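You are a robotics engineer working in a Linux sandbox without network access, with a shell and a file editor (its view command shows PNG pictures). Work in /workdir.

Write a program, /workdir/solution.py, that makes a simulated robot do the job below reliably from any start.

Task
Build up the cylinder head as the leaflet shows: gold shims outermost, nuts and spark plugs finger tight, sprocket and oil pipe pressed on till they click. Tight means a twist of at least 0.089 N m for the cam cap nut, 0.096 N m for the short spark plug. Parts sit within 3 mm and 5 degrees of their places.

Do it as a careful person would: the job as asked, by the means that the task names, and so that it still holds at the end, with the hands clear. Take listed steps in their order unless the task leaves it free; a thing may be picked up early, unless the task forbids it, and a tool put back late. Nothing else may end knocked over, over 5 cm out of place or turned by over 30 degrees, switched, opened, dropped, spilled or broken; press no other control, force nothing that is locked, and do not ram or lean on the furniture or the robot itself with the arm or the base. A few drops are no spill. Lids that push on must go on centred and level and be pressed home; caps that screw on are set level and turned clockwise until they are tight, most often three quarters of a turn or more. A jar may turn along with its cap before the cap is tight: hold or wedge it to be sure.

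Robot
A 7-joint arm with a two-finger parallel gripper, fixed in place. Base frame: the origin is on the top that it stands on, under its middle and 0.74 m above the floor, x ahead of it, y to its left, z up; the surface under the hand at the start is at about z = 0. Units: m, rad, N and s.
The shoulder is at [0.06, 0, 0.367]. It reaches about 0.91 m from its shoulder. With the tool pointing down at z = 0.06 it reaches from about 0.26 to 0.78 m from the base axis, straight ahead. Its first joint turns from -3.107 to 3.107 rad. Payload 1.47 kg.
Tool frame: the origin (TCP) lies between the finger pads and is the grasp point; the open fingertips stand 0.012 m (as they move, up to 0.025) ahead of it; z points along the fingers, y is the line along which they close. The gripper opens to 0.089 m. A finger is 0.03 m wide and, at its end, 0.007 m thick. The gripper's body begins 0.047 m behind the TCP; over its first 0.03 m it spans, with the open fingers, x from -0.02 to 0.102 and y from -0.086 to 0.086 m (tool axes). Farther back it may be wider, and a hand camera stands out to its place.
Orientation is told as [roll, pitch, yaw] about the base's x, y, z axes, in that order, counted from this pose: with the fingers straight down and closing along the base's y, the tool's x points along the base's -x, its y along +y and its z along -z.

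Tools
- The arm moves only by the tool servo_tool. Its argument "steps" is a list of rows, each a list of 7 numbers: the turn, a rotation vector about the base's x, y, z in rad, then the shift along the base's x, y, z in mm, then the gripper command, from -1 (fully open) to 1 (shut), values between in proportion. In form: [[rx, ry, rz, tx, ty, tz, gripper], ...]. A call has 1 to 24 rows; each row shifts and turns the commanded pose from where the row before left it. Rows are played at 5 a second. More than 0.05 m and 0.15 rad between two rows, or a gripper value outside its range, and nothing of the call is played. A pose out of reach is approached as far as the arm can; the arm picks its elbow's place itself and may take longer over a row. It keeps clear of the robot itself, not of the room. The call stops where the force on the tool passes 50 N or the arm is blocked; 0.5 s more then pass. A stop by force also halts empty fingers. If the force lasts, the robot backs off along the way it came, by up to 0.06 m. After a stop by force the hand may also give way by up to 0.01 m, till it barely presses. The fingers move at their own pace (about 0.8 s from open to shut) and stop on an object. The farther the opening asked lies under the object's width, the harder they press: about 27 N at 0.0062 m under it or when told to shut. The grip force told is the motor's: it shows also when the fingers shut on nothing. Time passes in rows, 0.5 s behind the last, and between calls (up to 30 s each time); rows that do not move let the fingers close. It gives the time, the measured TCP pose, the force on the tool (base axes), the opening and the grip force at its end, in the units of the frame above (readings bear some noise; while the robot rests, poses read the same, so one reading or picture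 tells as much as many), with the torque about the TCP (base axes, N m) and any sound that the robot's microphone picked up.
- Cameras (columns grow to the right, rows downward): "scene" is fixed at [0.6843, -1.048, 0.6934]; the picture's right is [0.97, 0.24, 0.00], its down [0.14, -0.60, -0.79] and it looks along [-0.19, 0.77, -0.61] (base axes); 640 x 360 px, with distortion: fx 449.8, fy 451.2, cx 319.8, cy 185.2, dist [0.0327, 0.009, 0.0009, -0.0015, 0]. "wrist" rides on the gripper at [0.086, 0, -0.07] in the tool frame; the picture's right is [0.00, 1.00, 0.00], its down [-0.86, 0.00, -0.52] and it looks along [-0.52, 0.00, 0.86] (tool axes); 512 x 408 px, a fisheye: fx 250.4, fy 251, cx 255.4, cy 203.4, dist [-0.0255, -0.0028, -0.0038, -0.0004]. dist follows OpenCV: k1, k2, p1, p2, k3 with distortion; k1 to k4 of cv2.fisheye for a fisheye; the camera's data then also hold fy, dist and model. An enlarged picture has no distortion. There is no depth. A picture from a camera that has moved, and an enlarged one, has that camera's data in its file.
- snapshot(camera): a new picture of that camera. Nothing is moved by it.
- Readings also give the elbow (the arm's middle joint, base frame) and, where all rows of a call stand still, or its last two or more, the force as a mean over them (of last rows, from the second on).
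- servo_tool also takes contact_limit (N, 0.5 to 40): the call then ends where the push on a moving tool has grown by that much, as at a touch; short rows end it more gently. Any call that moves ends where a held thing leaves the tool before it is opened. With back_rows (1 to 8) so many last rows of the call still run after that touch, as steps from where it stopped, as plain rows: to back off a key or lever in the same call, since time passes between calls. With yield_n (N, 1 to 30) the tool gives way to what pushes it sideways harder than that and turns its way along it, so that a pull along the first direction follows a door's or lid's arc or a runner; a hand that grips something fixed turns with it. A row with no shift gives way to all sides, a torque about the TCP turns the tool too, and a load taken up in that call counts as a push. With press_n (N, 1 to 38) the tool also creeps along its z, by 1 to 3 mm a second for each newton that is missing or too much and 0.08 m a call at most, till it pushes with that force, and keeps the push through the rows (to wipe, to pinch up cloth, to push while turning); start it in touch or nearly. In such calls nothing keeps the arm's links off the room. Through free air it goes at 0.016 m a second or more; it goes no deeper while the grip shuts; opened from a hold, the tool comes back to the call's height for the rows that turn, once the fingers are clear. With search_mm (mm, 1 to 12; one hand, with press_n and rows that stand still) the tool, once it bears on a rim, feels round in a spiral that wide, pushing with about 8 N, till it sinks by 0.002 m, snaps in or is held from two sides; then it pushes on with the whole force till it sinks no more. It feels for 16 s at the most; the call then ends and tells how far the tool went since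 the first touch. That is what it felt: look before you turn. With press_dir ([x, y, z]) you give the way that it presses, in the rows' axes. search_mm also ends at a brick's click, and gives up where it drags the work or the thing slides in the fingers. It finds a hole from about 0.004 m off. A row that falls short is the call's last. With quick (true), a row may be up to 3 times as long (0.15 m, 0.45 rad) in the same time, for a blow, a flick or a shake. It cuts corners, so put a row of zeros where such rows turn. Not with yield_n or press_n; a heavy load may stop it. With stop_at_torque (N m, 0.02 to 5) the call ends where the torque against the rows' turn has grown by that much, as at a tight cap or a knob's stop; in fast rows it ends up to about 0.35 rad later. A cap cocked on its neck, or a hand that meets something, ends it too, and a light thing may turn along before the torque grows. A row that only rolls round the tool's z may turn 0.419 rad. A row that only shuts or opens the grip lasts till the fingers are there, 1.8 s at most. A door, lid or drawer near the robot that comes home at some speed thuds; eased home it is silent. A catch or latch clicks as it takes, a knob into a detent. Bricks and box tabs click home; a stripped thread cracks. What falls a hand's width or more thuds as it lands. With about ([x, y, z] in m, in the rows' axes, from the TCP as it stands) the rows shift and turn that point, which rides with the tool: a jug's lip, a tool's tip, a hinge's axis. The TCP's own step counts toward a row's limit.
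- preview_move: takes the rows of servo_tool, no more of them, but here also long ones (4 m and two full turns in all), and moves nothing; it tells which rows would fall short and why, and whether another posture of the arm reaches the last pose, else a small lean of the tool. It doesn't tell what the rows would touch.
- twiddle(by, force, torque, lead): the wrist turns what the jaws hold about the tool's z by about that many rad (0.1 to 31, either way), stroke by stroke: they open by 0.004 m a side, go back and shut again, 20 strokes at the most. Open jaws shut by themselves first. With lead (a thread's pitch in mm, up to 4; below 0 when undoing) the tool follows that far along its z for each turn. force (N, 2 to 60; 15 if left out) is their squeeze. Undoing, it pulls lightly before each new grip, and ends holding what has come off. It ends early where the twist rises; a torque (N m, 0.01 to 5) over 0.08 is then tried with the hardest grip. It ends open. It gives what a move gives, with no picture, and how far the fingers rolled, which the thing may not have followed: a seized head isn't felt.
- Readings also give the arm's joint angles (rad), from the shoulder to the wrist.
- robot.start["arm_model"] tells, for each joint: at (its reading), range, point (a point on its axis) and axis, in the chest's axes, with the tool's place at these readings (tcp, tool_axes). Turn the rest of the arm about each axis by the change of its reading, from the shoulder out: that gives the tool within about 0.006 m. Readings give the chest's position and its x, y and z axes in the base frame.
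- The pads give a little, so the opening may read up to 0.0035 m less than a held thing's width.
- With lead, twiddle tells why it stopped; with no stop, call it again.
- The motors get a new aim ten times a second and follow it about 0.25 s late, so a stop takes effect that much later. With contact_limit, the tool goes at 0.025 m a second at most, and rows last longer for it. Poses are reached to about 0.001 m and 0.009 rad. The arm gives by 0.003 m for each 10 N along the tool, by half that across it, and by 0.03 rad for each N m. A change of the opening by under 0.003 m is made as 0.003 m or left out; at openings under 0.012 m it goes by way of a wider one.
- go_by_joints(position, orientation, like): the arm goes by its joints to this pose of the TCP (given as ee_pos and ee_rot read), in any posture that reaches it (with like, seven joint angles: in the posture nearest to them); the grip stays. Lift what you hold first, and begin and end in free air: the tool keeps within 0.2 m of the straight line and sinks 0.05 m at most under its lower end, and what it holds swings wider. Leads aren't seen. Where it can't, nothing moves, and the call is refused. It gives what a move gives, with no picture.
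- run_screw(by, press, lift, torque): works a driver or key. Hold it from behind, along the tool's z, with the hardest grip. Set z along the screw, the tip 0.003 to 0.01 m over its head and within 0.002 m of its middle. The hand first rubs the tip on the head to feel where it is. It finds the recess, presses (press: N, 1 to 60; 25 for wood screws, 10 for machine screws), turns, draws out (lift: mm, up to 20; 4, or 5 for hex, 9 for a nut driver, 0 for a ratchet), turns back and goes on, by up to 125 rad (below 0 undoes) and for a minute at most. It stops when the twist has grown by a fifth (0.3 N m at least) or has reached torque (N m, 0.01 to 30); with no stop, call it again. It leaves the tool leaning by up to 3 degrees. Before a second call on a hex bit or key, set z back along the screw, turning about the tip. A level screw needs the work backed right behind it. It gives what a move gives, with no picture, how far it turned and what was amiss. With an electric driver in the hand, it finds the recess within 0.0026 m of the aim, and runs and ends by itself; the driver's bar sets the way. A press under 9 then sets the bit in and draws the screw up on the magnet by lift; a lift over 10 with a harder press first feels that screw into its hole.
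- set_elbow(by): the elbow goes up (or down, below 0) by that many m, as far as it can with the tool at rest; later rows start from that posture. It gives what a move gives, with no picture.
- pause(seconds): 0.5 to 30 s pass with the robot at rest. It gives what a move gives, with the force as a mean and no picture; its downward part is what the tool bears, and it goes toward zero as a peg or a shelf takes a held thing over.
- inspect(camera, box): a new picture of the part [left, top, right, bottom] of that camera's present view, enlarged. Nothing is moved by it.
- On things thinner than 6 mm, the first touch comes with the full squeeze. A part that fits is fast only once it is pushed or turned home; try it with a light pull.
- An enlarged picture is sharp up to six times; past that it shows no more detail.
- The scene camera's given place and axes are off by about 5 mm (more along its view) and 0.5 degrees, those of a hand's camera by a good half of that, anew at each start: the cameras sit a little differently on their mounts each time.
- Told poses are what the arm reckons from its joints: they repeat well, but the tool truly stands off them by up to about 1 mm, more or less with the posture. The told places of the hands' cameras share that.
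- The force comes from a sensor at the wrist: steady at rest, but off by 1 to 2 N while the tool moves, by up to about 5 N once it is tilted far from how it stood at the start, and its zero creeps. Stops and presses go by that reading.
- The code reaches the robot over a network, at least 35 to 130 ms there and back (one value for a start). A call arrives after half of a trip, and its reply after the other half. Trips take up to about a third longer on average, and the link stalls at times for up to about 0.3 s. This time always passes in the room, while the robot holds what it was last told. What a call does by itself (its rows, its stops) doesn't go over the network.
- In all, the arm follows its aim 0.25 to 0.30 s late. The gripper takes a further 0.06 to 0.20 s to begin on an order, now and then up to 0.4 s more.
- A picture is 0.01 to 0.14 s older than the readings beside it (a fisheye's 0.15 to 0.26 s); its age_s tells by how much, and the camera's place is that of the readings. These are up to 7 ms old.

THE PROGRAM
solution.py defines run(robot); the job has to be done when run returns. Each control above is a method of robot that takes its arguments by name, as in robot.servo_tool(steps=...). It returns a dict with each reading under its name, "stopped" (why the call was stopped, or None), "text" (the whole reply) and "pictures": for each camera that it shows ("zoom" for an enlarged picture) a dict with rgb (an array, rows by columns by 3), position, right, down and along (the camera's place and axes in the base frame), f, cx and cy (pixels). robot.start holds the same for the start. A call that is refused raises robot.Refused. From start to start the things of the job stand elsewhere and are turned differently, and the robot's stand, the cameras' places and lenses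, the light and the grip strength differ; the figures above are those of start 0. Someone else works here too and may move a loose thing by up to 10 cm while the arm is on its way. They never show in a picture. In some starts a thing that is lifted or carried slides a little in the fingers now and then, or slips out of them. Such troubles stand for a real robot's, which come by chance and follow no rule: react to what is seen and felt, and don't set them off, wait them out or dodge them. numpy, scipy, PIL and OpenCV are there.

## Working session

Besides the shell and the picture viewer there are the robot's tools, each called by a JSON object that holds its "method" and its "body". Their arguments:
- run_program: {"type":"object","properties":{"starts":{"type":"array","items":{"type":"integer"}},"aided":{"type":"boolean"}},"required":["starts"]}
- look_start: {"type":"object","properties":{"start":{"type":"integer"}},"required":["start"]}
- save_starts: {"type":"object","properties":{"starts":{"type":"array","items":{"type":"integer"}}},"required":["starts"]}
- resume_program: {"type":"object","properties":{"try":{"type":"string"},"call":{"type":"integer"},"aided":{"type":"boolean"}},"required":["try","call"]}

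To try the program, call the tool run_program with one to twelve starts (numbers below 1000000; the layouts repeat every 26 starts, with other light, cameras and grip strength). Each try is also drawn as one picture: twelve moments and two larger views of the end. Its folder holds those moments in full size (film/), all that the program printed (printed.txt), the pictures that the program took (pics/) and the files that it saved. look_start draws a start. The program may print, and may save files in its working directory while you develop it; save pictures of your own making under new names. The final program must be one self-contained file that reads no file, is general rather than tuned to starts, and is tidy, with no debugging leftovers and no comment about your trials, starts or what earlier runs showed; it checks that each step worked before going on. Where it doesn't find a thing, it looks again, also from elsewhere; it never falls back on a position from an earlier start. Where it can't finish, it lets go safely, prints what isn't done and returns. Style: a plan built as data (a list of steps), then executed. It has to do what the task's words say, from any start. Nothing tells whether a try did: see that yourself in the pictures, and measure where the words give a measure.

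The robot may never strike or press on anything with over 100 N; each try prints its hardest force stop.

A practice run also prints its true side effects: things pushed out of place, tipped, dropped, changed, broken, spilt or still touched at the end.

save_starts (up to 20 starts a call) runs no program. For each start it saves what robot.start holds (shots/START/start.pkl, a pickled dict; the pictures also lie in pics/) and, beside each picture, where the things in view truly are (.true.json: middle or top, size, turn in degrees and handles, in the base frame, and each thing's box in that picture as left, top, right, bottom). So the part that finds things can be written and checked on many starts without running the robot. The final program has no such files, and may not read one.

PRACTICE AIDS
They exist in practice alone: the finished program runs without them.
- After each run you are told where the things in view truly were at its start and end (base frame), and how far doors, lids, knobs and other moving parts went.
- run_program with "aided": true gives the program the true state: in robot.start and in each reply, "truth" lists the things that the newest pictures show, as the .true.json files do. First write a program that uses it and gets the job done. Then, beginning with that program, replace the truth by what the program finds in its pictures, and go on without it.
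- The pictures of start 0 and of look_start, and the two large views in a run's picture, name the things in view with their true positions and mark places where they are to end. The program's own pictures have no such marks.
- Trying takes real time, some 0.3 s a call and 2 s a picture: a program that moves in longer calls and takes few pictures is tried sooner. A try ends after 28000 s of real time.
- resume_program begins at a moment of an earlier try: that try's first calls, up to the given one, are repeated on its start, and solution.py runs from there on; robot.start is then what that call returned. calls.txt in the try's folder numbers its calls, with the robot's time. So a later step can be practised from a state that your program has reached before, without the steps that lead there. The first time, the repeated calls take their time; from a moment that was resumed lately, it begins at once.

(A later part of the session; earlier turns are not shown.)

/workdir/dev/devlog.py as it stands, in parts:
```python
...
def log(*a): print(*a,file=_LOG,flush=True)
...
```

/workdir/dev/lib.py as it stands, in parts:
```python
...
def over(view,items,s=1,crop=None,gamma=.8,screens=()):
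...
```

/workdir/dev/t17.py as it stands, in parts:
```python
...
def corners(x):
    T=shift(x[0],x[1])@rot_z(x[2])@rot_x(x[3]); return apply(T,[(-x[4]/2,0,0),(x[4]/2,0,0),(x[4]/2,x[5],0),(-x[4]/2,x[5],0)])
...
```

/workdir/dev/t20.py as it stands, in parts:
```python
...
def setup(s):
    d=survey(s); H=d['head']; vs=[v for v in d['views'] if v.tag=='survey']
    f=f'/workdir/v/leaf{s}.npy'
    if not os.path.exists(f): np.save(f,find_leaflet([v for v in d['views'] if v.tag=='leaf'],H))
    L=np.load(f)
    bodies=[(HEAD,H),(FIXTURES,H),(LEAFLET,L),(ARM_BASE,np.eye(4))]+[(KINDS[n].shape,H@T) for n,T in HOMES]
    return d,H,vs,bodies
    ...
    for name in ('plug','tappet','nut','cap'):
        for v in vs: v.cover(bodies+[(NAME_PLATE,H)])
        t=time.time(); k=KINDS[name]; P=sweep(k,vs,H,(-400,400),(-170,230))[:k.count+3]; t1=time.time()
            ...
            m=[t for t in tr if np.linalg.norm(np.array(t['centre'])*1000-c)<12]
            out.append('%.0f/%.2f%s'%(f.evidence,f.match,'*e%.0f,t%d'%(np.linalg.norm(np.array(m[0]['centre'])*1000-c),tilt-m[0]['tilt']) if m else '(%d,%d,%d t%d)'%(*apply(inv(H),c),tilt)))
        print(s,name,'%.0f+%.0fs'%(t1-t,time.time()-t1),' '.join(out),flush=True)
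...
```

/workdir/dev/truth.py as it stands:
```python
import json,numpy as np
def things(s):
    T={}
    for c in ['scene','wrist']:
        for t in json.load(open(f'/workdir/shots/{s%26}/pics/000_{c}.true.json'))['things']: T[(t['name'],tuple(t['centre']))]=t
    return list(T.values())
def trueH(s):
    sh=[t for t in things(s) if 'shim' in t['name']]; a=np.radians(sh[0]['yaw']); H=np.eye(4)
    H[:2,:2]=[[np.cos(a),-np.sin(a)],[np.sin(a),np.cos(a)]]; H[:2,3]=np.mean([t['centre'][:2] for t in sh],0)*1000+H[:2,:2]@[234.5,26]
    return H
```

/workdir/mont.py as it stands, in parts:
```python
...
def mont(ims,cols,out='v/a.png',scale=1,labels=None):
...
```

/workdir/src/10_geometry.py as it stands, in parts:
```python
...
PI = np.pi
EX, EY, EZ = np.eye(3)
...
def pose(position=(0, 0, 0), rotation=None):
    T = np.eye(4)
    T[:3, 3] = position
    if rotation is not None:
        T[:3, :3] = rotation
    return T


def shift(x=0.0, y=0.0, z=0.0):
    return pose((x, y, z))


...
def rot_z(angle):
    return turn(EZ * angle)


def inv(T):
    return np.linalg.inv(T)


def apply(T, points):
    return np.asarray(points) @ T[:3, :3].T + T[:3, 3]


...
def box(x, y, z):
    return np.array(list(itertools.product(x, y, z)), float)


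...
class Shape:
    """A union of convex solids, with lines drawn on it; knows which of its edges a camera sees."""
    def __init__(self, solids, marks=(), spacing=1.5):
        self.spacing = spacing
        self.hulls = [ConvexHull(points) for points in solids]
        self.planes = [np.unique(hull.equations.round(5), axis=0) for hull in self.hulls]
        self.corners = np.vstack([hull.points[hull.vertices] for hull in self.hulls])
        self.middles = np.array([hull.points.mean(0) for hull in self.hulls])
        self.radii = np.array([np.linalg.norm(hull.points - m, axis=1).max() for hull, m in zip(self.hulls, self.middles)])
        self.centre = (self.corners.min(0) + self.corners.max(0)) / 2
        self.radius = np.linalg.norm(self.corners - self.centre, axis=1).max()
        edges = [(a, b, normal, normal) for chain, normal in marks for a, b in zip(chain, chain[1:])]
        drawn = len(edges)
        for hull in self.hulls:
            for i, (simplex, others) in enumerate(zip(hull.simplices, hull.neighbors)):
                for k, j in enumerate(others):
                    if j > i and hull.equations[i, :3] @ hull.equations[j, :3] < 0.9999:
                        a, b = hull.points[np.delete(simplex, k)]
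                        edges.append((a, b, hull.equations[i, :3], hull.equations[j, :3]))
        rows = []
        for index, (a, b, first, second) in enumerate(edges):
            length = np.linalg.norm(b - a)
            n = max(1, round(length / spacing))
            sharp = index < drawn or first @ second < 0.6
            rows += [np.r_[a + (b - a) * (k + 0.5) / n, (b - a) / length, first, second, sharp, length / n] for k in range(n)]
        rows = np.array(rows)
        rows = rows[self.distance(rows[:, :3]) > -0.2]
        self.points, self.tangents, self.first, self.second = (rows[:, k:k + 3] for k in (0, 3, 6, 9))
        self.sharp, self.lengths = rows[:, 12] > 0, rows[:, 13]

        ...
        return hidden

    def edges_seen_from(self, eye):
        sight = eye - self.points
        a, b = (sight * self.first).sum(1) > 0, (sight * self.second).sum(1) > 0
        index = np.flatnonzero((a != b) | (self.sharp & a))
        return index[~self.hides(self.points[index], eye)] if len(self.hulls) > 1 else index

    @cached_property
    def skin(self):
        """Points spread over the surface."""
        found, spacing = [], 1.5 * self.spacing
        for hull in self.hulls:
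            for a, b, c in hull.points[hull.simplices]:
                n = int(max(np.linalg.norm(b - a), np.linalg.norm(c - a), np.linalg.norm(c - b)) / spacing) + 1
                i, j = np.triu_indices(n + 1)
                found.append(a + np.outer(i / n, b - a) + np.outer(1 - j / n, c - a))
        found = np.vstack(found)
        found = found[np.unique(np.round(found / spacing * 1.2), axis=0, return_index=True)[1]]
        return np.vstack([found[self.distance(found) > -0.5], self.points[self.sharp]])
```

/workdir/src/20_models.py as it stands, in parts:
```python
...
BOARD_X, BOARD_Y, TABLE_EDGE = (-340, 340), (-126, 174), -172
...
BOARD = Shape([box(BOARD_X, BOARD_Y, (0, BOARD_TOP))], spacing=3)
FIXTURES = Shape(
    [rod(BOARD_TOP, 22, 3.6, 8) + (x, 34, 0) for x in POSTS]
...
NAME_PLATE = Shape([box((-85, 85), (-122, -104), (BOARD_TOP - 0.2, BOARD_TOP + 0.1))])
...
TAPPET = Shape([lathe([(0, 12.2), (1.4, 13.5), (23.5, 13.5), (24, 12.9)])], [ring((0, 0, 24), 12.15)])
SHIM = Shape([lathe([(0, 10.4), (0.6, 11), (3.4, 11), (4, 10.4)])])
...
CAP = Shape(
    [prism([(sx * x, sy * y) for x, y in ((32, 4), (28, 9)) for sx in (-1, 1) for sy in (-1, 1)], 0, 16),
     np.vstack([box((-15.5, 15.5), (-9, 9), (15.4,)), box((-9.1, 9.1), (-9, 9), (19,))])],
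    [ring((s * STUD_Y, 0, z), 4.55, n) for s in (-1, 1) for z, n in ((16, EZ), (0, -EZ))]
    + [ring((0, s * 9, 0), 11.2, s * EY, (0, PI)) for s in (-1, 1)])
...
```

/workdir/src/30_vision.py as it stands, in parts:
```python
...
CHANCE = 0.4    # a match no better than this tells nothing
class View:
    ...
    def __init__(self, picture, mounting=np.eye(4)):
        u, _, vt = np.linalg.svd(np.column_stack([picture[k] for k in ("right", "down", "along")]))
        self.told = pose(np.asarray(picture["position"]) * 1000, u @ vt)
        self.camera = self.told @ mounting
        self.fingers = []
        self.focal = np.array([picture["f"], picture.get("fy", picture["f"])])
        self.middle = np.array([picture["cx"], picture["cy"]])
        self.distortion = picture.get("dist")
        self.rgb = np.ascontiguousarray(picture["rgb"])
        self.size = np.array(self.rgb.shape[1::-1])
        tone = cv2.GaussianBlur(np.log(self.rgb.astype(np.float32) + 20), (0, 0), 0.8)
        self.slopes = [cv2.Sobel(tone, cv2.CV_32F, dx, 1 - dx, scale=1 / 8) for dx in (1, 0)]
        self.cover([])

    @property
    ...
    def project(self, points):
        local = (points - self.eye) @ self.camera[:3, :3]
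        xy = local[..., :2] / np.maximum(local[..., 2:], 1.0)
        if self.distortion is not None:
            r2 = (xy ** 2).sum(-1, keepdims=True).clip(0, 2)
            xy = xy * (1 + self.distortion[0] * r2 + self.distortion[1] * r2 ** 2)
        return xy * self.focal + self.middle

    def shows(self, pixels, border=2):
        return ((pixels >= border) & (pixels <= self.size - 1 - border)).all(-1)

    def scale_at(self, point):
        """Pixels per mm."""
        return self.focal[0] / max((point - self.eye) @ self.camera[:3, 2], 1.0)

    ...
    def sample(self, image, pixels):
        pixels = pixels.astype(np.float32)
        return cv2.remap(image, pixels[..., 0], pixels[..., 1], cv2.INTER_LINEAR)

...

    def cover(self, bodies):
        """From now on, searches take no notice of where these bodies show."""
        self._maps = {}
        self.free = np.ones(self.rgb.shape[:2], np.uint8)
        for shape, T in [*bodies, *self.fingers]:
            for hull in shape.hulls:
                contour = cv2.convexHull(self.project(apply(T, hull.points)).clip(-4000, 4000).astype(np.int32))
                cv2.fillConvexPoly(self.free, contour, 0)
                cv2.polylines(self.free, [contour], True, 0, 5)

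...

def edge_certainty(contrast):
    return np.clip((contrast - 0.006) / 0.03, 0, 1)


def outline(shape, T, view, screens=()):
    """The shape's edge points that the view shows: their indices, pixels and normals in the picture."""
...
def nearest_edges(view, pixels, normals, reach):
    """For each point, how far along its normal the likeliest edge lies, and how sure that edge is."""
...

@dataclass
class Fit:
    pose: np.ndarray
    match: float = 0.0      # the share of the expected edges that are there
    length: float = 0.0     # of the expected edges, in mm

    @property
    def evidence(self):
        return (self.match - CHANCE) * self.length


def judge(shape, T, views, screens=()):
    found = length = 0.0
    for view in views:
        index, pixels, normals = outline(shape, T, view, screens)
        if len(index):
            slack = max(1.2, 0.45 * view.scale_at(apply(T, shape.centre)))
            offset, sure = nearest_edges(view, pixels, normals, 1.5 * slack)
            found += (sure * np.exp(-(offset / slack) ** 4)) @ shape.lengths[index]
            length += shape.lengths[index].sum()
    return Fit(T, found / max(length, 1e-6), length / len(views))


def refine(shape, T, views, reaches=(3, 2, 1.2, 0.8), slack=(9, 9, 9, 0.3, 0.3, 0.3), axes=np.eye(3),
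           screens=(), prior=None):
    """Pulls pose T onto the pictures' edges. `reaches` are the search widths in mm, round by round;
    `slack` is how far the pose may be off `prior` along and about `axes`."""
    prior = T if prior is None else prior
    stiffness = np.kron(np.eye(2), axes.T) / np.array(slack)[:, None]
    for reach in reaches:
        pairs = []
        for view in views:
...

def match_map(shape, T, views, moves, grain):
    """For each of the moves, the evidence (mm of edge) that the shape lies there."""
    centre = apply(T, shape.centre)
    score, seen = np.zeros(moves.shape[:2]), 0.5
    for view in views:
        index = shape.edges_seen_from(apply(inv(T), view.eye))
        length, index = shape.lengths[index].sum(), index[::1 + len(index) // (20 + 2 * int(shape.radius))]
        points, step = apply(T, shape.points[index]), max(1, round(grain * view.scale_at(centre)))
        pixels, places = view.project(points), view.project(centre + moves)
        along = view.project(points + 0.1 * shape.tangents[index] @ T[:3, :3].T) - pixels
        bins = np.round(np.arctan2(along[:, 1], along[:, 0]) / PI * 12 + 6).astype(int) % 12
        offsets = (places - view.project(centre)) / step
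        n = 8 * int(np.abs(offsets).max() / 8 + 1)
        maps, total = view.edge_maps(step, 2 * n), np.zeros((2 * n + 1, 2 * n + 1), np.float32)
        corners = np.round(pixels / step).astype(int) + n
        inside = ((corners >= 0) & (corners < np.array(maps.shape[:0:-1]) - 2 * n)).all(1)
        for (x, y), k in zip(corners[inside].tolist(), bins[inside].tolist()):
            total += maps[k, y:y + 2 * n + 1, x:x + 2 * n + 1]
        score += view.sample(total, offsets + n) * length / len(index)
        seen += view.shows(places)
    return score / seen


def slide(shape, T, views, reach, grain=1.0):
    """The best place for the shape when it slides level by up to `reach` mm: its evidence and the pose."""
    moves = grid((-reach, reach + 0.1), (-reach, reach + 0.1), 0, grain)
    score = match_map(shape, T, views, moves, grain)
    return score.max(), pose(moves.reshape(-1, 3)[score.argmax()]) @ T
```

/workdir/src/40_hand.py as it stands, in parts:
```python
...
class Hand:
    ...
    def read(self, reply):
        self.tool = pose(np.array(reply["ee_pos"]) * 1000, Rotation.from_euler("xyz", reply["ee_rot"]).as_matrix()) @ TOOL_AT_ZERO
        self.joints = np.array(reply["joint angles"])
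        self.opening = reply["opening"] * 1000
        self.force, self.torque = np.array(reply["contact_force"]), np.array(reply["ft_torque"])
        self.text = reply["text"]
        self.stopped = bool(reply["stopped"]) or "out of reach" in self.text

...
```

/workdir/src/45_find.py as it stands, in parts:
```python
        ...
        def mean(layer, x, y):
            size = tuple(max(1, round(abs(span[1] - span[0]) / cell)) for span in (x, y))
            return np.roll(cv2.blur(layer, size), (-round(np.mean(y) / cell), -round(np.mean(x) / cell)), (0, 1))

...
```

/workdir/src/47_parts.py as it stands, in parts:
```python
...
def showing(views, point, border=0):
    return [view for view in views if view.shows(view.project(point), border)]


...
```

View /workdir/v/a.png

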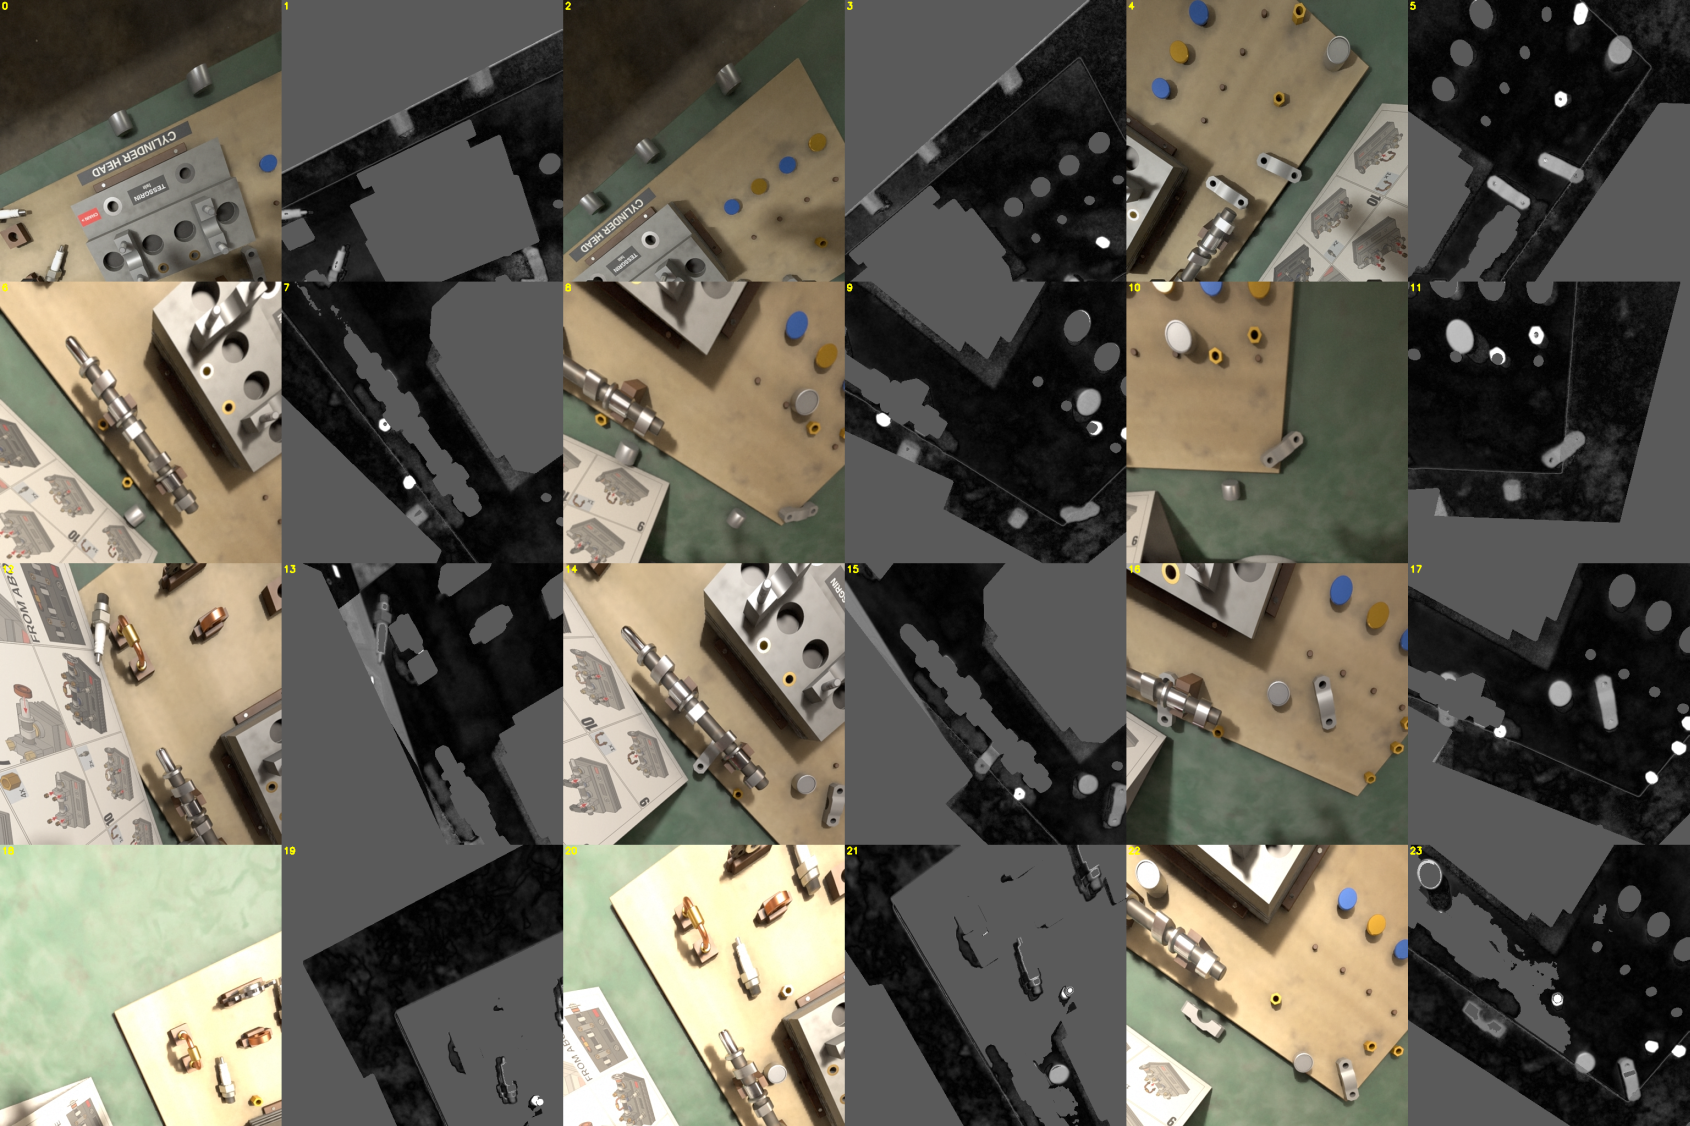

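```bash
cd /workdir && python3 - <<'E'
p='src/30_vision.py'; s=open(p).read()
a=s.index('    def cover(self'); b=s.index('def edge_certainty')
s=s[:a]+'''    def mask(self, bodies, rim=0):
        """1 where the bodies show, and for `rim` pixels around them."""
        mask = np.zeros(self.rgb.shape[:2], np.uint8)
        for shape, T in bodies:
            for hull in shape.hulls:
                points = apply(T, hull.points)
                ahead = (points - self.eye) @ self.camera[:3, 2] - 20
                if ahead.min() < 0 < ahead.max():
                    i, j = np.nonzero(np.outer(ahead > 0, ahead < 0))
                    points = np.vstack([points[ahead > 0], points[i] + (points[j] - points[i]) * (ahead[i] / (ahead[i] - ahead[j]))[:, None]])
                if ahead.max() > 0:
                    cv2.fillConvexPoly(mask, cv2.convexHull(self.project(points).astype(np.int32)), 1)
        return widened(mask, rim)

    def explain(self, bodies, head):
        """Sets the known bodies aside, and marks what has not the colour of the board or the mat (above 0)."""
        self._maps = {}
        scale = self.focal[0] / np.linalg.norm(self.eye * EZ / self.camera[2, 2])
        self.free = 1 - self.mask([*bodies, *self.fingers], round(1.5 * scale))
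        rgb = cv2.GaussianBlur(self.rgb, (0, 0), max(1.0, 0.4 * scale)).astype(np.float32)
        tone = np.log(rgb + 8)
        hue, readable = tone[..., ::2] - tone[..., 1:2], (self.free > 0) & (rgb.max(-1) < 245)
        board, away = self.mask([(BOARD, head)]), np.full(self.free.shape, np.inf, np.float32)
        for area in (board, self.mask([(MAT, head)]) & (1 - board)):
            if (readable & (area > 0)).sum() > 200 * scale ** 2:
                distance = np.linalg.norm(hue - np.median(hue[readable & (area > 0)], axis=0), axis=-1)
                away = np.where(widened(area, round(2 * scale)), np.minimum(away, distance), away)
        self.foreign = np.clip((away - 0.11) / 0.1, -0.5, 0.5) * (readable & np.isfinite(away))
        seam = widened(board, round(2 * scale)) & widened(1 - board, round(2 * scale))
        self.telling = self.free * (1 - seam * (widened(self.foreign, 2) < 0.3))

    def evidence_maps(self, step, border):
        """Evidence for (above 0) and against an edge of each direction, and a thing: shrunk by `step`, with a border."""
        if (step, border) not in self._maps:
            maps = [(widened(sure * self.telling, (step + 1) // 2) / np.float32(255) - CHANCE) * self.telling for sure in self.edges]
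            maps = [cv2.GaussianBlur(np.float32(m[::step, ::step]), (3, 3), 0.6) for m in [*maps, self.foreign]]
            self._maps[step, border] = np.pad(maps, ((0, 0), (border, border + 1), (border, border + 1)))
        return self._maps[step, border]


def widened(image, pixels):
    return cv2.dilate(image, np.ones((2 * pixels + 1,) * 2))


'''+s[b:]
s=s.replace("        self.cover([])\n","        self.free = self.telling = np.ones(self.rgb.shape[:2], np.uint8)\n        self.foreign = np.zeros(self.rgb.shape[:2], np.float32)\n        self._maps = {}\n")
a=s.index('@dataclass\nclass Fit'); b=s.index('def refine')
s=s[:a]+'''@dataclass
class Fit:
    pose: np.ndarray
    match: float = 0.0      # the share of the expected edges that are there
    evidence: float = 0.0   # from edges and colour, in mm of edge


def judge(shape, T, views, screens=()):
    found = length = evidence = 0.0
    for view in views:
        index, pixels, normals = outline(shape, T, view, screens)
        if len(index):
            slack = max(1.2, 0.45 * view.scale_at(apply(T, shape.centre)))
            offset, sure = nearest_edges(view, pixels, normals, 1.5 * slack)
            sure = sure * np.exp(-(offset / slack) ** 4)
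            found += sure @ shape.lengths[index]
            length += shape.lengths[index].sum()
            evidence += (sure - CHANCE) * view.sample(view.telling, pixels[None])[0] @ shape.lengths[index]
            evidence += view.sample(view.foreign, view.project(apply(T, shape.core))[None]).mean() * shape.girth
    return Fit(T, found / max(length, 1e-6), evidence / (len(views) + 0.5))


'''+s[b:]
a=s.index('def match_map'); b=s.index('def slide')
s=s[:a]+'''def match_map(shape, T, views, moves, grain):
    """For each of the moves, the evidence (mm of edge) that the shape lies there."""
    centre = apply(T, shape.centre)
    score, seen = np.zeros(moves.shape[:2]), 0.5
    for view in views:
        index = shape.edges_seen_from(apply(inv(T), view.eye))
        length, index = shape.lengths[index].sum(), index[::1 + len(index) // (20 + 2 * int(shape.radius))]
        points, step = apply(T, shape.points[index]), max(1, round(grain * view.scale_at(centre)))
        pixels, offsets = view.project(points), (view.project(centre + moves) - view.project(centre)) / step
        along = view.project(points + 0.1 * shape.tangents[index] @ T[:3, :3].T) - pixels
        bins = np.round(np.arctan2(along[:, 1], along[:, 0]) / PI * 12 + 6).astype(int) % 12
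        n = 8 * int(np.abs(offsets).max() / 8 + 1)
        maps = view.evidence_maps(step, 2 * n)
        for pixels, layers, weight in ((pixels, bins, length), (view.project(apply(T, shape.core)), -1, shape.girth)):
            rows = np.column_stack([np.round(pixels / step) + n, np.zeros(len(pixels)) + layers]).astype(int)
            total = np.zeros((2 * n + 1, 2 * n + 1), np.float32)
            for x, y, k in rows[((rows[:, :2] >= 0) & (rows[:, :2] < np.array(maps.shape[:0:-1]) - 2 * n)).all(1)].tolist():
                total += maps[k, y:y + 2 * n + 1, x:x + 2 * n + 1]
            score += view.sample(total, offsets + n) * weight / len(rows)
        seen += view.shows(view.project(centre + moves))
    return score / seen


'''+s[b:]
open(p,'w').write(s)
p='src/10_geometry.py'; s=open(p).read()
s=s.replace('''    @cached_property
    def skin(self):''','''    @cached_property
    def core(self):
        """Points spread through the inside."""
        points = np.random.default_rng(0).uniform(self.corners.min(0), self.corners.max(0), (1000, 3))
        depth = -self.distance(points)
        return points[depth > 0.15 * depth.max()][:40]

    @cached_property
    def skin(self):''')
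s=s.replace("        edges = [(a, b, normal, normal)","        self.girth = 7 * self.radius\n        edges = [(a, b, normal, normal)")
open(p,'w').write(s)
p='src/20_models.py'; s=open(p).read()
s=s.replace("FIXTURES = Shape(","MAT = Shape([box((-500, 500), (TABLE_EDGE + 3, 300), (-0.1, 0))], spacing=500)\nFIXTURES = Shape(")
open(p,'w').write(s)
E
cd dev && sed -i 's/v.cover(bodies+\[(NAME_PLATE,H)\])/v.explain(bodies+[(NAME_PLATE,H)],H)/' t20.py && cat > par.sh <<'E'
#!/bin/sh
export OMP_NUM_THREADS=1 OPENBLAS_NUM_THREADS=1
python3 $1 0 1 3 4 5 6 7 > /tmp/a.txt 2>&1 & python3 $1 8 9 10 11 12 15 24 > /tmp/b.txt 2>&1; wait; cat /tmp/a.txt /tmp/b.txt
E
chmod +x par.sh; python3 - <<'E'
s=open('t20.py').read()
s=s.replace("'%.0f/%.2f%s'%(f.evidence,f.match,","'%.0f%s'%(f.evidence,").replace("'(%d,%d,%d t%d)'%(*apply(inv(H),c),tilt)","'(%d,%d,%d t%d)'%(*apply(inv(H),c),tilt) if f.evidence>10 else ''")
open('t20.py','w').write(s)
E
./par.sh t20.py
```

```text
0 plug 9+6s 70(-303,148,27 t78) 72(-208,14,27 t108) 106(199,140,25 t89) 24(218,162,25 t90) 39(321,-10,25 t89)
0 tappet 2+1s 80*e1,t0 54*e1,t0 54*e1,t0 67*e1,t0 20(-292,152,28 t89) 29(-316,123,26 t0) 8
0 nut 2+1s 60*e1,t0 64*e1,t0 35*e1,t0 30*e1,t0 24(-295,160,21 t89) 16(-321,119,21 t0) 11(332,-9,21 t90)
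0 cap 13+4s 194*e1,t0 10 -12 -4 32(-380,-177,16 t159)
1 plug 9+5s 141(306,-142,9 t94) 70(-176,148,25 t89) 57(-161,17,27 t108) 110(189,-124,25 t89) 47(326,-140,10 t89)
1 tappet 2+1s 57*e1,t0 67*e1,t0 78*e1,t0 28(-140,18,28 t89) 37(-180,148,28 t90) 33(-169,149,28 t90) 50*e1,t0
1 nut 2+1s 76*e1,t0 47*e1,t0 69*e1,t0 42*e1,t0 26(-203,139,21 t90) 13(-132,17,21 t0) 31(-159,145,21 t90)
1 cap 11+4s 238*e1,t0 184*e1,t0 31(304,-134,16 t163) 68(-304,239,16 t159) 47(358,-175,16 t158)
3 plug 9+6s 69(154,-31,24 t87) 91(139,-97,23 t88) 61(-267,-152,16 t107) 26(123,-83,24 t84) 64(-130,-148,28 t110)
3 tappet 2+1s 64*e1,t0 49*e1,t0 63*e1,t0 70*e1,t0 21(-277,-161,13 t90) 44(-265,-150,13 t89) 53(-249,-138,28 t90)
3 nut 2+1s 46*e1,t0 53*e1,t0 45*e2,t0 22(-280,-166,6 t90) 11(-136,-166,6 t89) 16(-118,-125,21 t90) 3
3 cap 14+4s 183*e1,t0 57*e3,t0 24(-122,-131,29 t95) 43(362,-175,16 t157) 48(307,-175,16 t157)
4 plug 9+5s 112(163,93,26 t88) 119(260,-115,22 t91) 70(-166,115,23 t98) 81(-331,176,18 t75) 21(-89,141,29 t107)
4 tappet 2+1s 92*e1,t0 71*e2,t0 64*e3,t0 61*e1,t0 51(-171,117,28 t90) 31(-157,116,28 t89) 37(-314,188,13 t89)
4 nut 2+1s 65*e1,t0 69*e1,t0 57*e1,t0 36(-194,116,21 t90) 33*e1,t0 29(-152,113,21 t89) 27(-317,202,6 t90)
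4 cap 13+3s 190*e1,t0 200*e2,t0 -11 -10 -27
5 plug 10+5s 58(182,61,25 t86) 36(251,-48,24 t86) 60(-316,147,31 t73) 44(-91,201,13 t104) 34(-68,192,15 t71)
5 tappet 2+1s 93*e1,t0 95*e1,t0 46*e1,t0 49*e1,t0 30(-102,199,13 t90) 12(-71,196,13 t90) 5
5 nut 2+1s 56*e1,t0 42*e1,t0 46*e1,t0 52*e1,t0 13(-113,196,6 t89) 9 15(-65,194,6 t90)
5 cap 13+5s 126*e1,t0 -15 74*e1,t0 -22 -31
6 plug 8+5s 157(-27,-144,8 t91) 65(23,215,15 t67) 57(2,214,17 t73) 76(-389,137,7 t96) 94(286,-107,24 t84)
6 tappet 2+1s 84*e1,t0 43*e1,t0 88*e1,t0 80*e0,t0 34(-2,216,11 t0) 23(31,214,13 t90) 27(-388,153,13 t90)
6 nut 2+1s 64*e1,t0 62*e1,t0 40*e1,t0 19(0,214,6 t90) 26(20,211,6 t90) 23(36,210,6 t89) 40*e1,t0
6 cap 12+3s 150*e1,t0 220*e1,t0 3 44(-353,-175,16 t158) 43(-260,-176,16 t155)
7 plug 10+5s 53(-236,117,33 t73) 59(-286,153,24 t98) 106(150,-70,25 t89) 66(193,-12,24 t87) 18(-46,109,26 t107)
7 tappet 2+1s 85*e1,t0 41*e1,t0 49*e1,t0 55*e1,t0 24(-251,117,28 t89) 49(-289,152,28 t89) 28(-224,116,26 t0)
7 nut 2+1s 54*e1,t0 57*e1,t0 58*e1,t0 49*e1,t0 28(-256,116,21 t89) 20(-271,151,21 t90) 29(-214,116,21 t89)
7 cap 12+4s 180*e1,t0 97*e1,t0 45(224,229,16 t155) 49(291,-176,16 t158) 2
8 plug 9+5s 131(210,-117,24 t91) 141(178,-14,23 t90) 74(-176,154,29 t84) 60(-105,113,23 t99) 22(0,-173,10 t98)
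8 tappet 2+1s 79*e1,t0 63*e1,t0 96*e0,t0 31*e2,t0 18(-172,131,28 t90) 27(-179,165,28 t90) 17(-104,91,26 t0)
8 nut 2+1s 57*e1,t0 73*e1,t0 73*e1,t0 30*e1,t0 21(-166,126,21 t90) 12(-104,83,21 t0) 30(-175,173,21 t90)
8 cap 13+5s 234*e1,t0 138*e1,t0 -9 4 -14
9 plug 8+5s 94(366,-76,11 t87) 82(262,143,24 t91) 76(-241,143,24 t96) 56(-252,-161,10 t111) 23(-92,164,32 t72)
9 tappet 2+1s 45*e2,t0 68*e2,t0 83*e1,t0 68*e1,t0 22(-227,-157,13 t89) 29(-260,-156,13 t89) 8
9 nut 2+1s 55*e2,t0 48*e2,t0 57*e1,t0 38*e1,t0 22(-240,111,21 t89) 17(-222,-156,6 t89) 20(-270,-157,6 t89)
9 cap 11+3s 73*e2,t0 196*e1,t0 -2 23(-115,230,15 t158) -23
10 plug 8+6s 89(217,194,10 t89) 58(-282,116,24 t98) 50(189,54,25 t90) 51(-219,169,25 t99) 16(-158,-169,12 t105)
10 tappet 2+1s 56*e1,t0 69*e1,t0 58*e1,t0 29*e0,t0 32(-236,163,28 t89) 19(-209,174,28 t89) 15(280,-78,28 t90)
10 nut 2+1s 63*e1,t0 53*e1,t0 56*e1,t0 54*e1,t0 23(-198,175,21 t90) -5 -1
10 cap 14+5s 85*e7,t17 -13 49(194,-175,16 t157) 27*e1,t0 60(233,-175,16 t158)
11 plug 9+6s 148(-6,-143,10 t90) 75(-186,-121,11 t105) 80(259,-114,24 t86) 55(-345,138,15 t74) 33(-72,226,14 t107)
11 tappet 2+1s 80*e0,t0 75*e1,t0 46(-192,-116,13 t89) 41(-174,-116,13 t89) 88*e2,t0 45*e2,t0 5
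11 nut 2+1s 39*e1,t0 33*e1,t0 26*e1,t0 16*e1,t0 24(-362,118,6 t0) 29(-162,-113,21 t89) 11(-70,203,6 t90)
11 cap 13+4s 180*e1,t0 61*e0,t0 27(-68,211,15 t160) 38(-74,219,17 t88) -20
12 plug 10+7s 64(-211,72,27 t104) 55(229,157,25 t89) 115(276,-115,24 t91) 57(298,136,32 t75) 64(310,133,25 t98)
12 tappet 2+1s 80*e1,t0 70*e1,t0 79*e2,t0 69*e1,t0 32(293,143,28 t89) 32(226,159,28 t90) 33(288,130,28 t90)
12 nut 2+1s 43*e1,t0 61*e1,t0 56*e1,t0 43*e1,t0 22(232,157,21 t89) 16(298,149,21 t89) 12(259,148,21 t0)
12 cap 13+6s 79(230,155,24 t179) 97(296,144,24 t0) 91(190,164,24 t179) 84(144,175,9 t0) 99*e1,t0
15 plug 9+5s 81(224,130,23 t92) 98(107,-130,18 t69) 65(-178,-68,25 t111) 73(-181,-121,27 t109) 13(-82,-175,10 t97)
15 tappet 2+1s 89*e1,t0 43*e2,t0 43(-164,-121,13 t89) 72*e1,t0 34*e2,t0 45(-183,-122,13 t89) 30(-169,-68,28 t90)
15 nut 2+1s 61*e1,t0 41*e2,t0 48*e1,t0 51*e1,t0 20(-274,-158,6 t89) 24(-197,-72,21 t89) 23(-87,-155,6 t89)
15 cap 13+4s 190*e1,t0 87(-189,-70,24 t0) -13 -16 54*e1,t0
24 plug 10+6s 97(107,84,24 t90) 72(154,33,25 t89) 58(40,96,29 t104) 62(-277,-131,11 t103) 47(-291,-142,24 t100)
24 tappet 2+1s 75*e1,t0 67*e1,t0 63*e1,t0 65*e1,t0 31(53,88,28 t90) 34(21,101,28 t90) 41(38,97,28 t90)
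24 nut 2+1s 64*e1,t0 60*e1,t0 56*e1,t0 24(59,93,21 t90) 32(-295,-144,6 t90) 17(12,96,21 t0) 36(-274,-128,6 t89)
24 cap 13+4s 187*e1,t0 176*e2,t0 32(-153,179,31 t157) -18 53(-386,-177,16 t158)
```

```bash
cd /workdir/dev && cat > t23.py <<'E'
from t20 import *
ims=[];L=[]
for s,uv in ((10,(-223,168)),(15,(-173,-70)),(11,(-183,-116)),(5,(-312,145)),(7,(-293,151))):
    d,H,vs,bodies=setup(s)
    for v in vs: v.explain(bodies+[(NAME_PLATE,H)],H)
    t=min(things(s),key=lambda t:np.linalg.norm(np.array(t['centre'][:2])*1000-apply(H,(*uv,0))[:2])); c=np.array(t['centre'])*1000
    T=shift(*c[:2],15)@rot_z(np.radians(t['yaw']+90)); V=showing(vs,c,-10)
    f=max([refine(CAP,T@rot_z(a),V,slack=(9,9,.15,.003,.003,.3)) for a in (0,PI/2)],key=lambda f:f.evidence)
    print(s,f.evidence,[(round(judge(CAP,f.pose,[v]).evidence),round(judge(CAP,f.pose,[v]).match,2)) for v in V],slide(CAP,f.pose,V,20,2)[0])
    for v in V[:3]: ims+=[over(v,[],crop=(c,45,250)),over(v,[(CAP,f.pose)],crop=(c,45,250))]; L+=[s,'']
mont(ims,6,'../v/a.png',labels=L)
E
python3 t23.py
```

```text
10 133.53867228847474 [(161, np.float64(0.69)), (120, np.float64(0.59)), (30, np.float64(0.47))] 254.07669813170165
15 189.57049286320589 [(202, np.float64(0.97)), (-6, np.float64(0.25)), (176, np.float64(0.75)), (197, np.float64(0.81))] 302.6014309188139
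11 175.22489611492438 [(157, np.float64(0.68)), (58, np.float64(0.34)), (194, np.float64(0.82))] 293.0759458965376
5 221.4203418481608 [(189, np.float64(0.84)), (180, np.float64(0.79))] 245.50306639957597
7 179.1878766462516 [(135, np.float64(0.66)), (196, np.float64(0.81)), (87, np.float64(0.64))] 222.45809067646766
```

View /workdir/v/a.png

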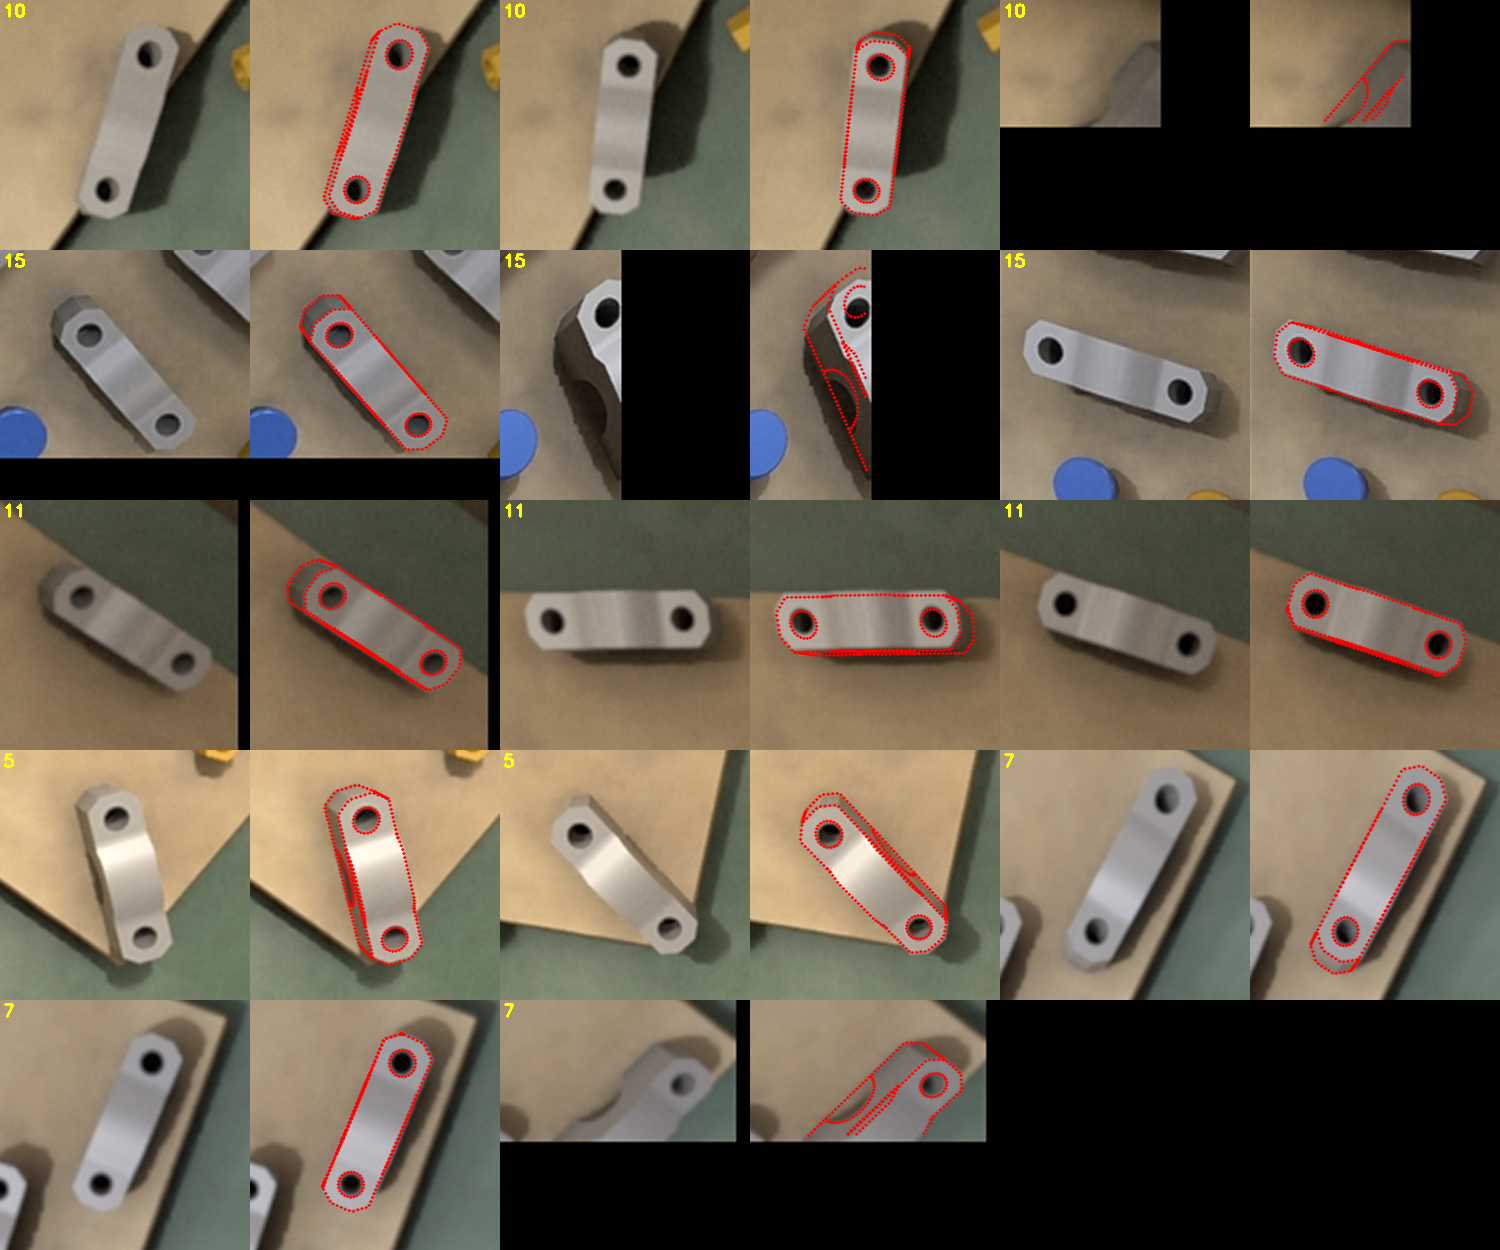

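```bash
cd /workdir && cut -c1-150 runs/013_start15/log.txt; head -40 runs/013_start15/calls.txt | cut -c1-120; cat runs/013_start15/pics/*005*.json | head -c 700; cd dev; cat > t24.py <<'E'
from t20 import *
for s in (15,11,10):
    d,H,vs,bodies=setup(s)
    tr=[t for t in things(s) if 'shim' in t['name'] or ('tappet' in t['name'] and t['tilt']==0)]
    for k,v in enumerate(vs):
        out=[]
        for t in tr:
            c=np.array(t['centre'])*1000; sh=SHIM if 'shim' in t['name'] else TAPPET
            if v.shows(v.project(c),25):
                T=pose(c-sh.centre); f=refine(sh,slide(sh,T,[v],8)[1],[v],slack=(9,9,.01,.001,.001,.001))
                out.append((f.pose-T)[:2,3].round(1).tolist()+[round(f.match,1),v.project(c).round().tolist()])
        if out: print(s,k,round(np.degrees(np.arccos(-v.camera[2,2]))),[ [float(a) for a in o[:2]]+[o[3]] for o in out[:4]])
E
python3 t24.py
```

```text
first wall 6 uvz [-49.8  24.4 388. ] err [0. 0. 0.] q [ 0.9 -0.1 -0.1  2.1 -0.   0.9  0. ] dq [ 0.1 -0.  -0.1 -0.  -0.   0.   0. ] []
head 0.8419599727444224 [411.4 430.    4.5]
cal wall 10 uvz [ -9.3 -36.3 241.3] err [0.7 1.  0. ] q [ 0.8  0.4  0.1  1.7 -0.1  1.  -1.6] dq [-0.1  0.   0.1 -0.  -0.1  0.   0. ] []
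cal wall 15 uvz [ 60.8  34.1 221.9] err [0.1 0.3 0.9] q [ 1.5  0.6 -0.5  1.6 -0.   1.1  1.9] dq [ 0.4  0.1 -0.5  0.   0.3 -0.  -0.2] []
mount [0.9 0.1 5. ] [-1.5 -7.9 -3.9] [407.8 430.3   0. ]
survey wall 19 uvz [-46.9 -43.2 271.7] err [ 0.5 -0.3  0.3] q [ 1.   0.2 -0.2  2.1  0.1  0.6 -0.1] dq [ 0.2  0.  -0.3  0.   0.1  0.  -0. ] []
survey wall 21 uvz [107.4 -50.3 271.3] err [-0.2  0.8 -0.1] q [ 1.1  0.6 -0.2  1.5  0.1  0.8 -0.1] dq [ 0.1  0.  -0.2  0.   0.1  0.  -0.1] []
survey wall 22 uvz [199.7 -19.8 241. ] err [-0.2  0.1  0.7] q [ 1.1  0.7 -0.1  1.6  0.2  0.3 -0.1] dq [ 0.1  0.  -0.1 -0.   0.2  0.  -0.1] []
survey wall 24 uvz [255.9 158.4 271.5] err [-0.7 -0.   0.1] q [ 1.4  0.7 -0.1  1.3  0.1  0.9 -0. ] dq [ 0.1  0.  -0.1  0.   0.1  0.  -0. ] []
survey wall 26 uvz [ 96.9 161.8 271.8] err [ 0.2 -0.4  0.4] q [ 1.3  0.2 -0.1  2.   0.   0.6 -0. ] dq [ 0.1  0.  -0.1 -0.   0.  -0.  -0. ] []
leaf wall 27 uvz [ 96.9 161.8 271.8] err [ 0.2 -0.4  0.4] q [ 1.3  0.2 -0.1  2.   0.   0.6 -0. ] dq [ 0.1  0.  -0.1 -0.   0.  -0.  -0. ] []
survey wall 29 uvz [-60.6 169.  271.8] err [-0.3 -0.7  0.4] q [ 1.3 -0.3 -0.2  2.6 -0.1  0.6  0.1] dq [ 0.2 -0.  -0.2  0.  -0.1  0.   0.1] []
leaf wall 30 uvz [-60.6 169.  271.8] err [-0.3 -0.7  0.4] q [ 1.3 -0.3 -0.2  2.6 -0.1  0.6  0.1] dq [ 0.2 -0.  -0.2  0.  -0.1  0.   0.1] []
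survey wall 31 uvz [-213.   180.8  270.7] err [-0.5 -0.2 -0.7] q [ 1.1 -0.9 -0.2  3.  -0.2  0.8  0.2] dq [ 0.2 -0.  -0.2 -0.  -0.2  0.   0.2] []
leaf wall 32 uvz [-213.   180.8  270.7] err [-0.5 -0.2 -0.7] q [ 1.1 -0.9 -0.2  3.  -0.2  0.8  0.2] dq [ 0.2 -0.  -0.2 -0.  -0.2  0.   0.2] []
survey wall 34 uvz [-314.6  129.3  279.3] err [-0.1 -0.4 -0.3] q [ 0.8 -0.8 -0.3  2.8 -0.2  1.2  0.2] dq [ 0.3 -0.  -0.3 -0.  -0.2  0.   0.2] []
survey wall 36 uvz [-336.7  -25.5  271.6] err [-0.1 -0.3  0.2] q [ 0.7 -0.4 -0.5  2.7 -0.3  0.6  0.3] dq [ 0.5 -0.  -0.5 -0.  -0.3  0.   0.3] []
survey wall 38 uvz [-194.5  -33.1  271.5] err [-0.5  0.6  0.1] q [ 1.  -0.2 -0.4  2.5 -0.1  0.6  0.1] dq [ 0.4 -0.  -0.4 -0.  -0.1  0.   0.1] []
1 2.6 s servo_tool
2 6.2 s go_by_joints
3 6.2 s inspect
4 9.9 s servo_tool
5 9.9 s inspect
6 15.4 s servo_tool
7 16.4 s servo_tool
8 16.4 s inspect
9 20.3 s servo_tool
10 20.3 s inspect
11 21.9 s servo_tool
12 22.0 s inspect
13 23.6 s servo_tool
14 23.6 s inspect
15 25.6 s servo_tool
16 25.6 s inspect
17 27.3 s servo_tool
18 27.3 s inspect
19 27.4 s inspect
20 29.0 s servo_tool
21 29.1 s inspect
22 29.1 s inspect
23 30.7 s servo_tool
24 30.8 s inspect
25 30.9 s inspect
26 32.5 s servo_tool
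27 32.5 s inspect
28 34.2 s servo_tool
29 34.2 s inspect
30 36.0 s servo_tool
31 36.0 s inspect
32 36.1 s snapshot
15 5 16 [[0.2, -0.5, [352.0, 418.0]]]
15 6 17 [[-1.0, -1.8, [450.0, 165.0]], [-0.1, -1.6, [250.0, 219.0]], [-1.0, -1.4, [482.0, 224.0]]]
15 7 34 [[0.2, -0.4, [375.0, 39.0]]]
15 8 17 [[0.5, 0.7, [218.0, 385.0]], [0.6, 0.7, [160.0, 370.0]], [0.8, 0.2, [234.0, 303.0]], [0.7, 1.4, [42.0, 340.0]]]
15 9 17 [[-0.6, 0.5, [358.0, 472.0]], [-0.5, 0.3, [313.0, 444.0]], [-0.5, 0.4, [404.0, 409.0]], [-0.3, 0.1, [216.0, 385.0]]]
11 6 34 [[0.5, -0.3, [436.0, 218.0]], [0.5, -0.3, [423.0, 80.0]], [0.5, -0.4, [477.0, 135.0]]]
11 7 34 [[1.3, -1.1, [99.0, 105.0]]]
11 8 17 [[1.3, 0.5, [134.0, 444.0]], [0.9, 0.3, [235.0, 391.0]], [1.8, -0.1, [234.0, 232.0]], [1.1, 0.2, [175.0, 389.0]]]
11 9 17 [[0.1, -0.1, [283.0, 464.0]], [-0.1, 0.4, [395.0, 445.0]], [-1.1, 1.4, [451.0, 304.0]], [-0.1, 0.1, [343.0, 426.0]]]
10 0 16 [[-0.8, -0.6, [399.0, 480.0]], [1.3, -0.1, [132.0, 327.0]]]
10 1 17 [[-1.5, 0.7, [345.0, 256.0]]]
10 5 17 [[-1.1, 0.3, [263.0, 196.0]]]
10 6 17 [[0.6, 1.5, [120.0, 383.0]], [-0.4, 0.0, [62.0, 155.0]], [-0.4, -0.3, [96.0, 88.0]]]
10 7 17 [[-0.1, 1.3, [39.0, 216.0]]]
10 8 17 [[-0.9, 1.2, [301.0, 379.0]], [-0.4, 0.7, [288.0, 277.0]], [-0.2, 0.5, [260.0, 423.0]], [-0.5, 1.1, [222.0, 462.0]]]
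10 9 17 [[-1.3, 0.8, [469.0, 255.0]], [-2.3, 1.5, [479.0, 139.0]], [-0.2, -0.3, [413.0, 297.0]], [-0.5, 0.1, [311.0, 373.0]]]cat: 'runs/013_start15/pics/*005*.json': No such file or directory
```

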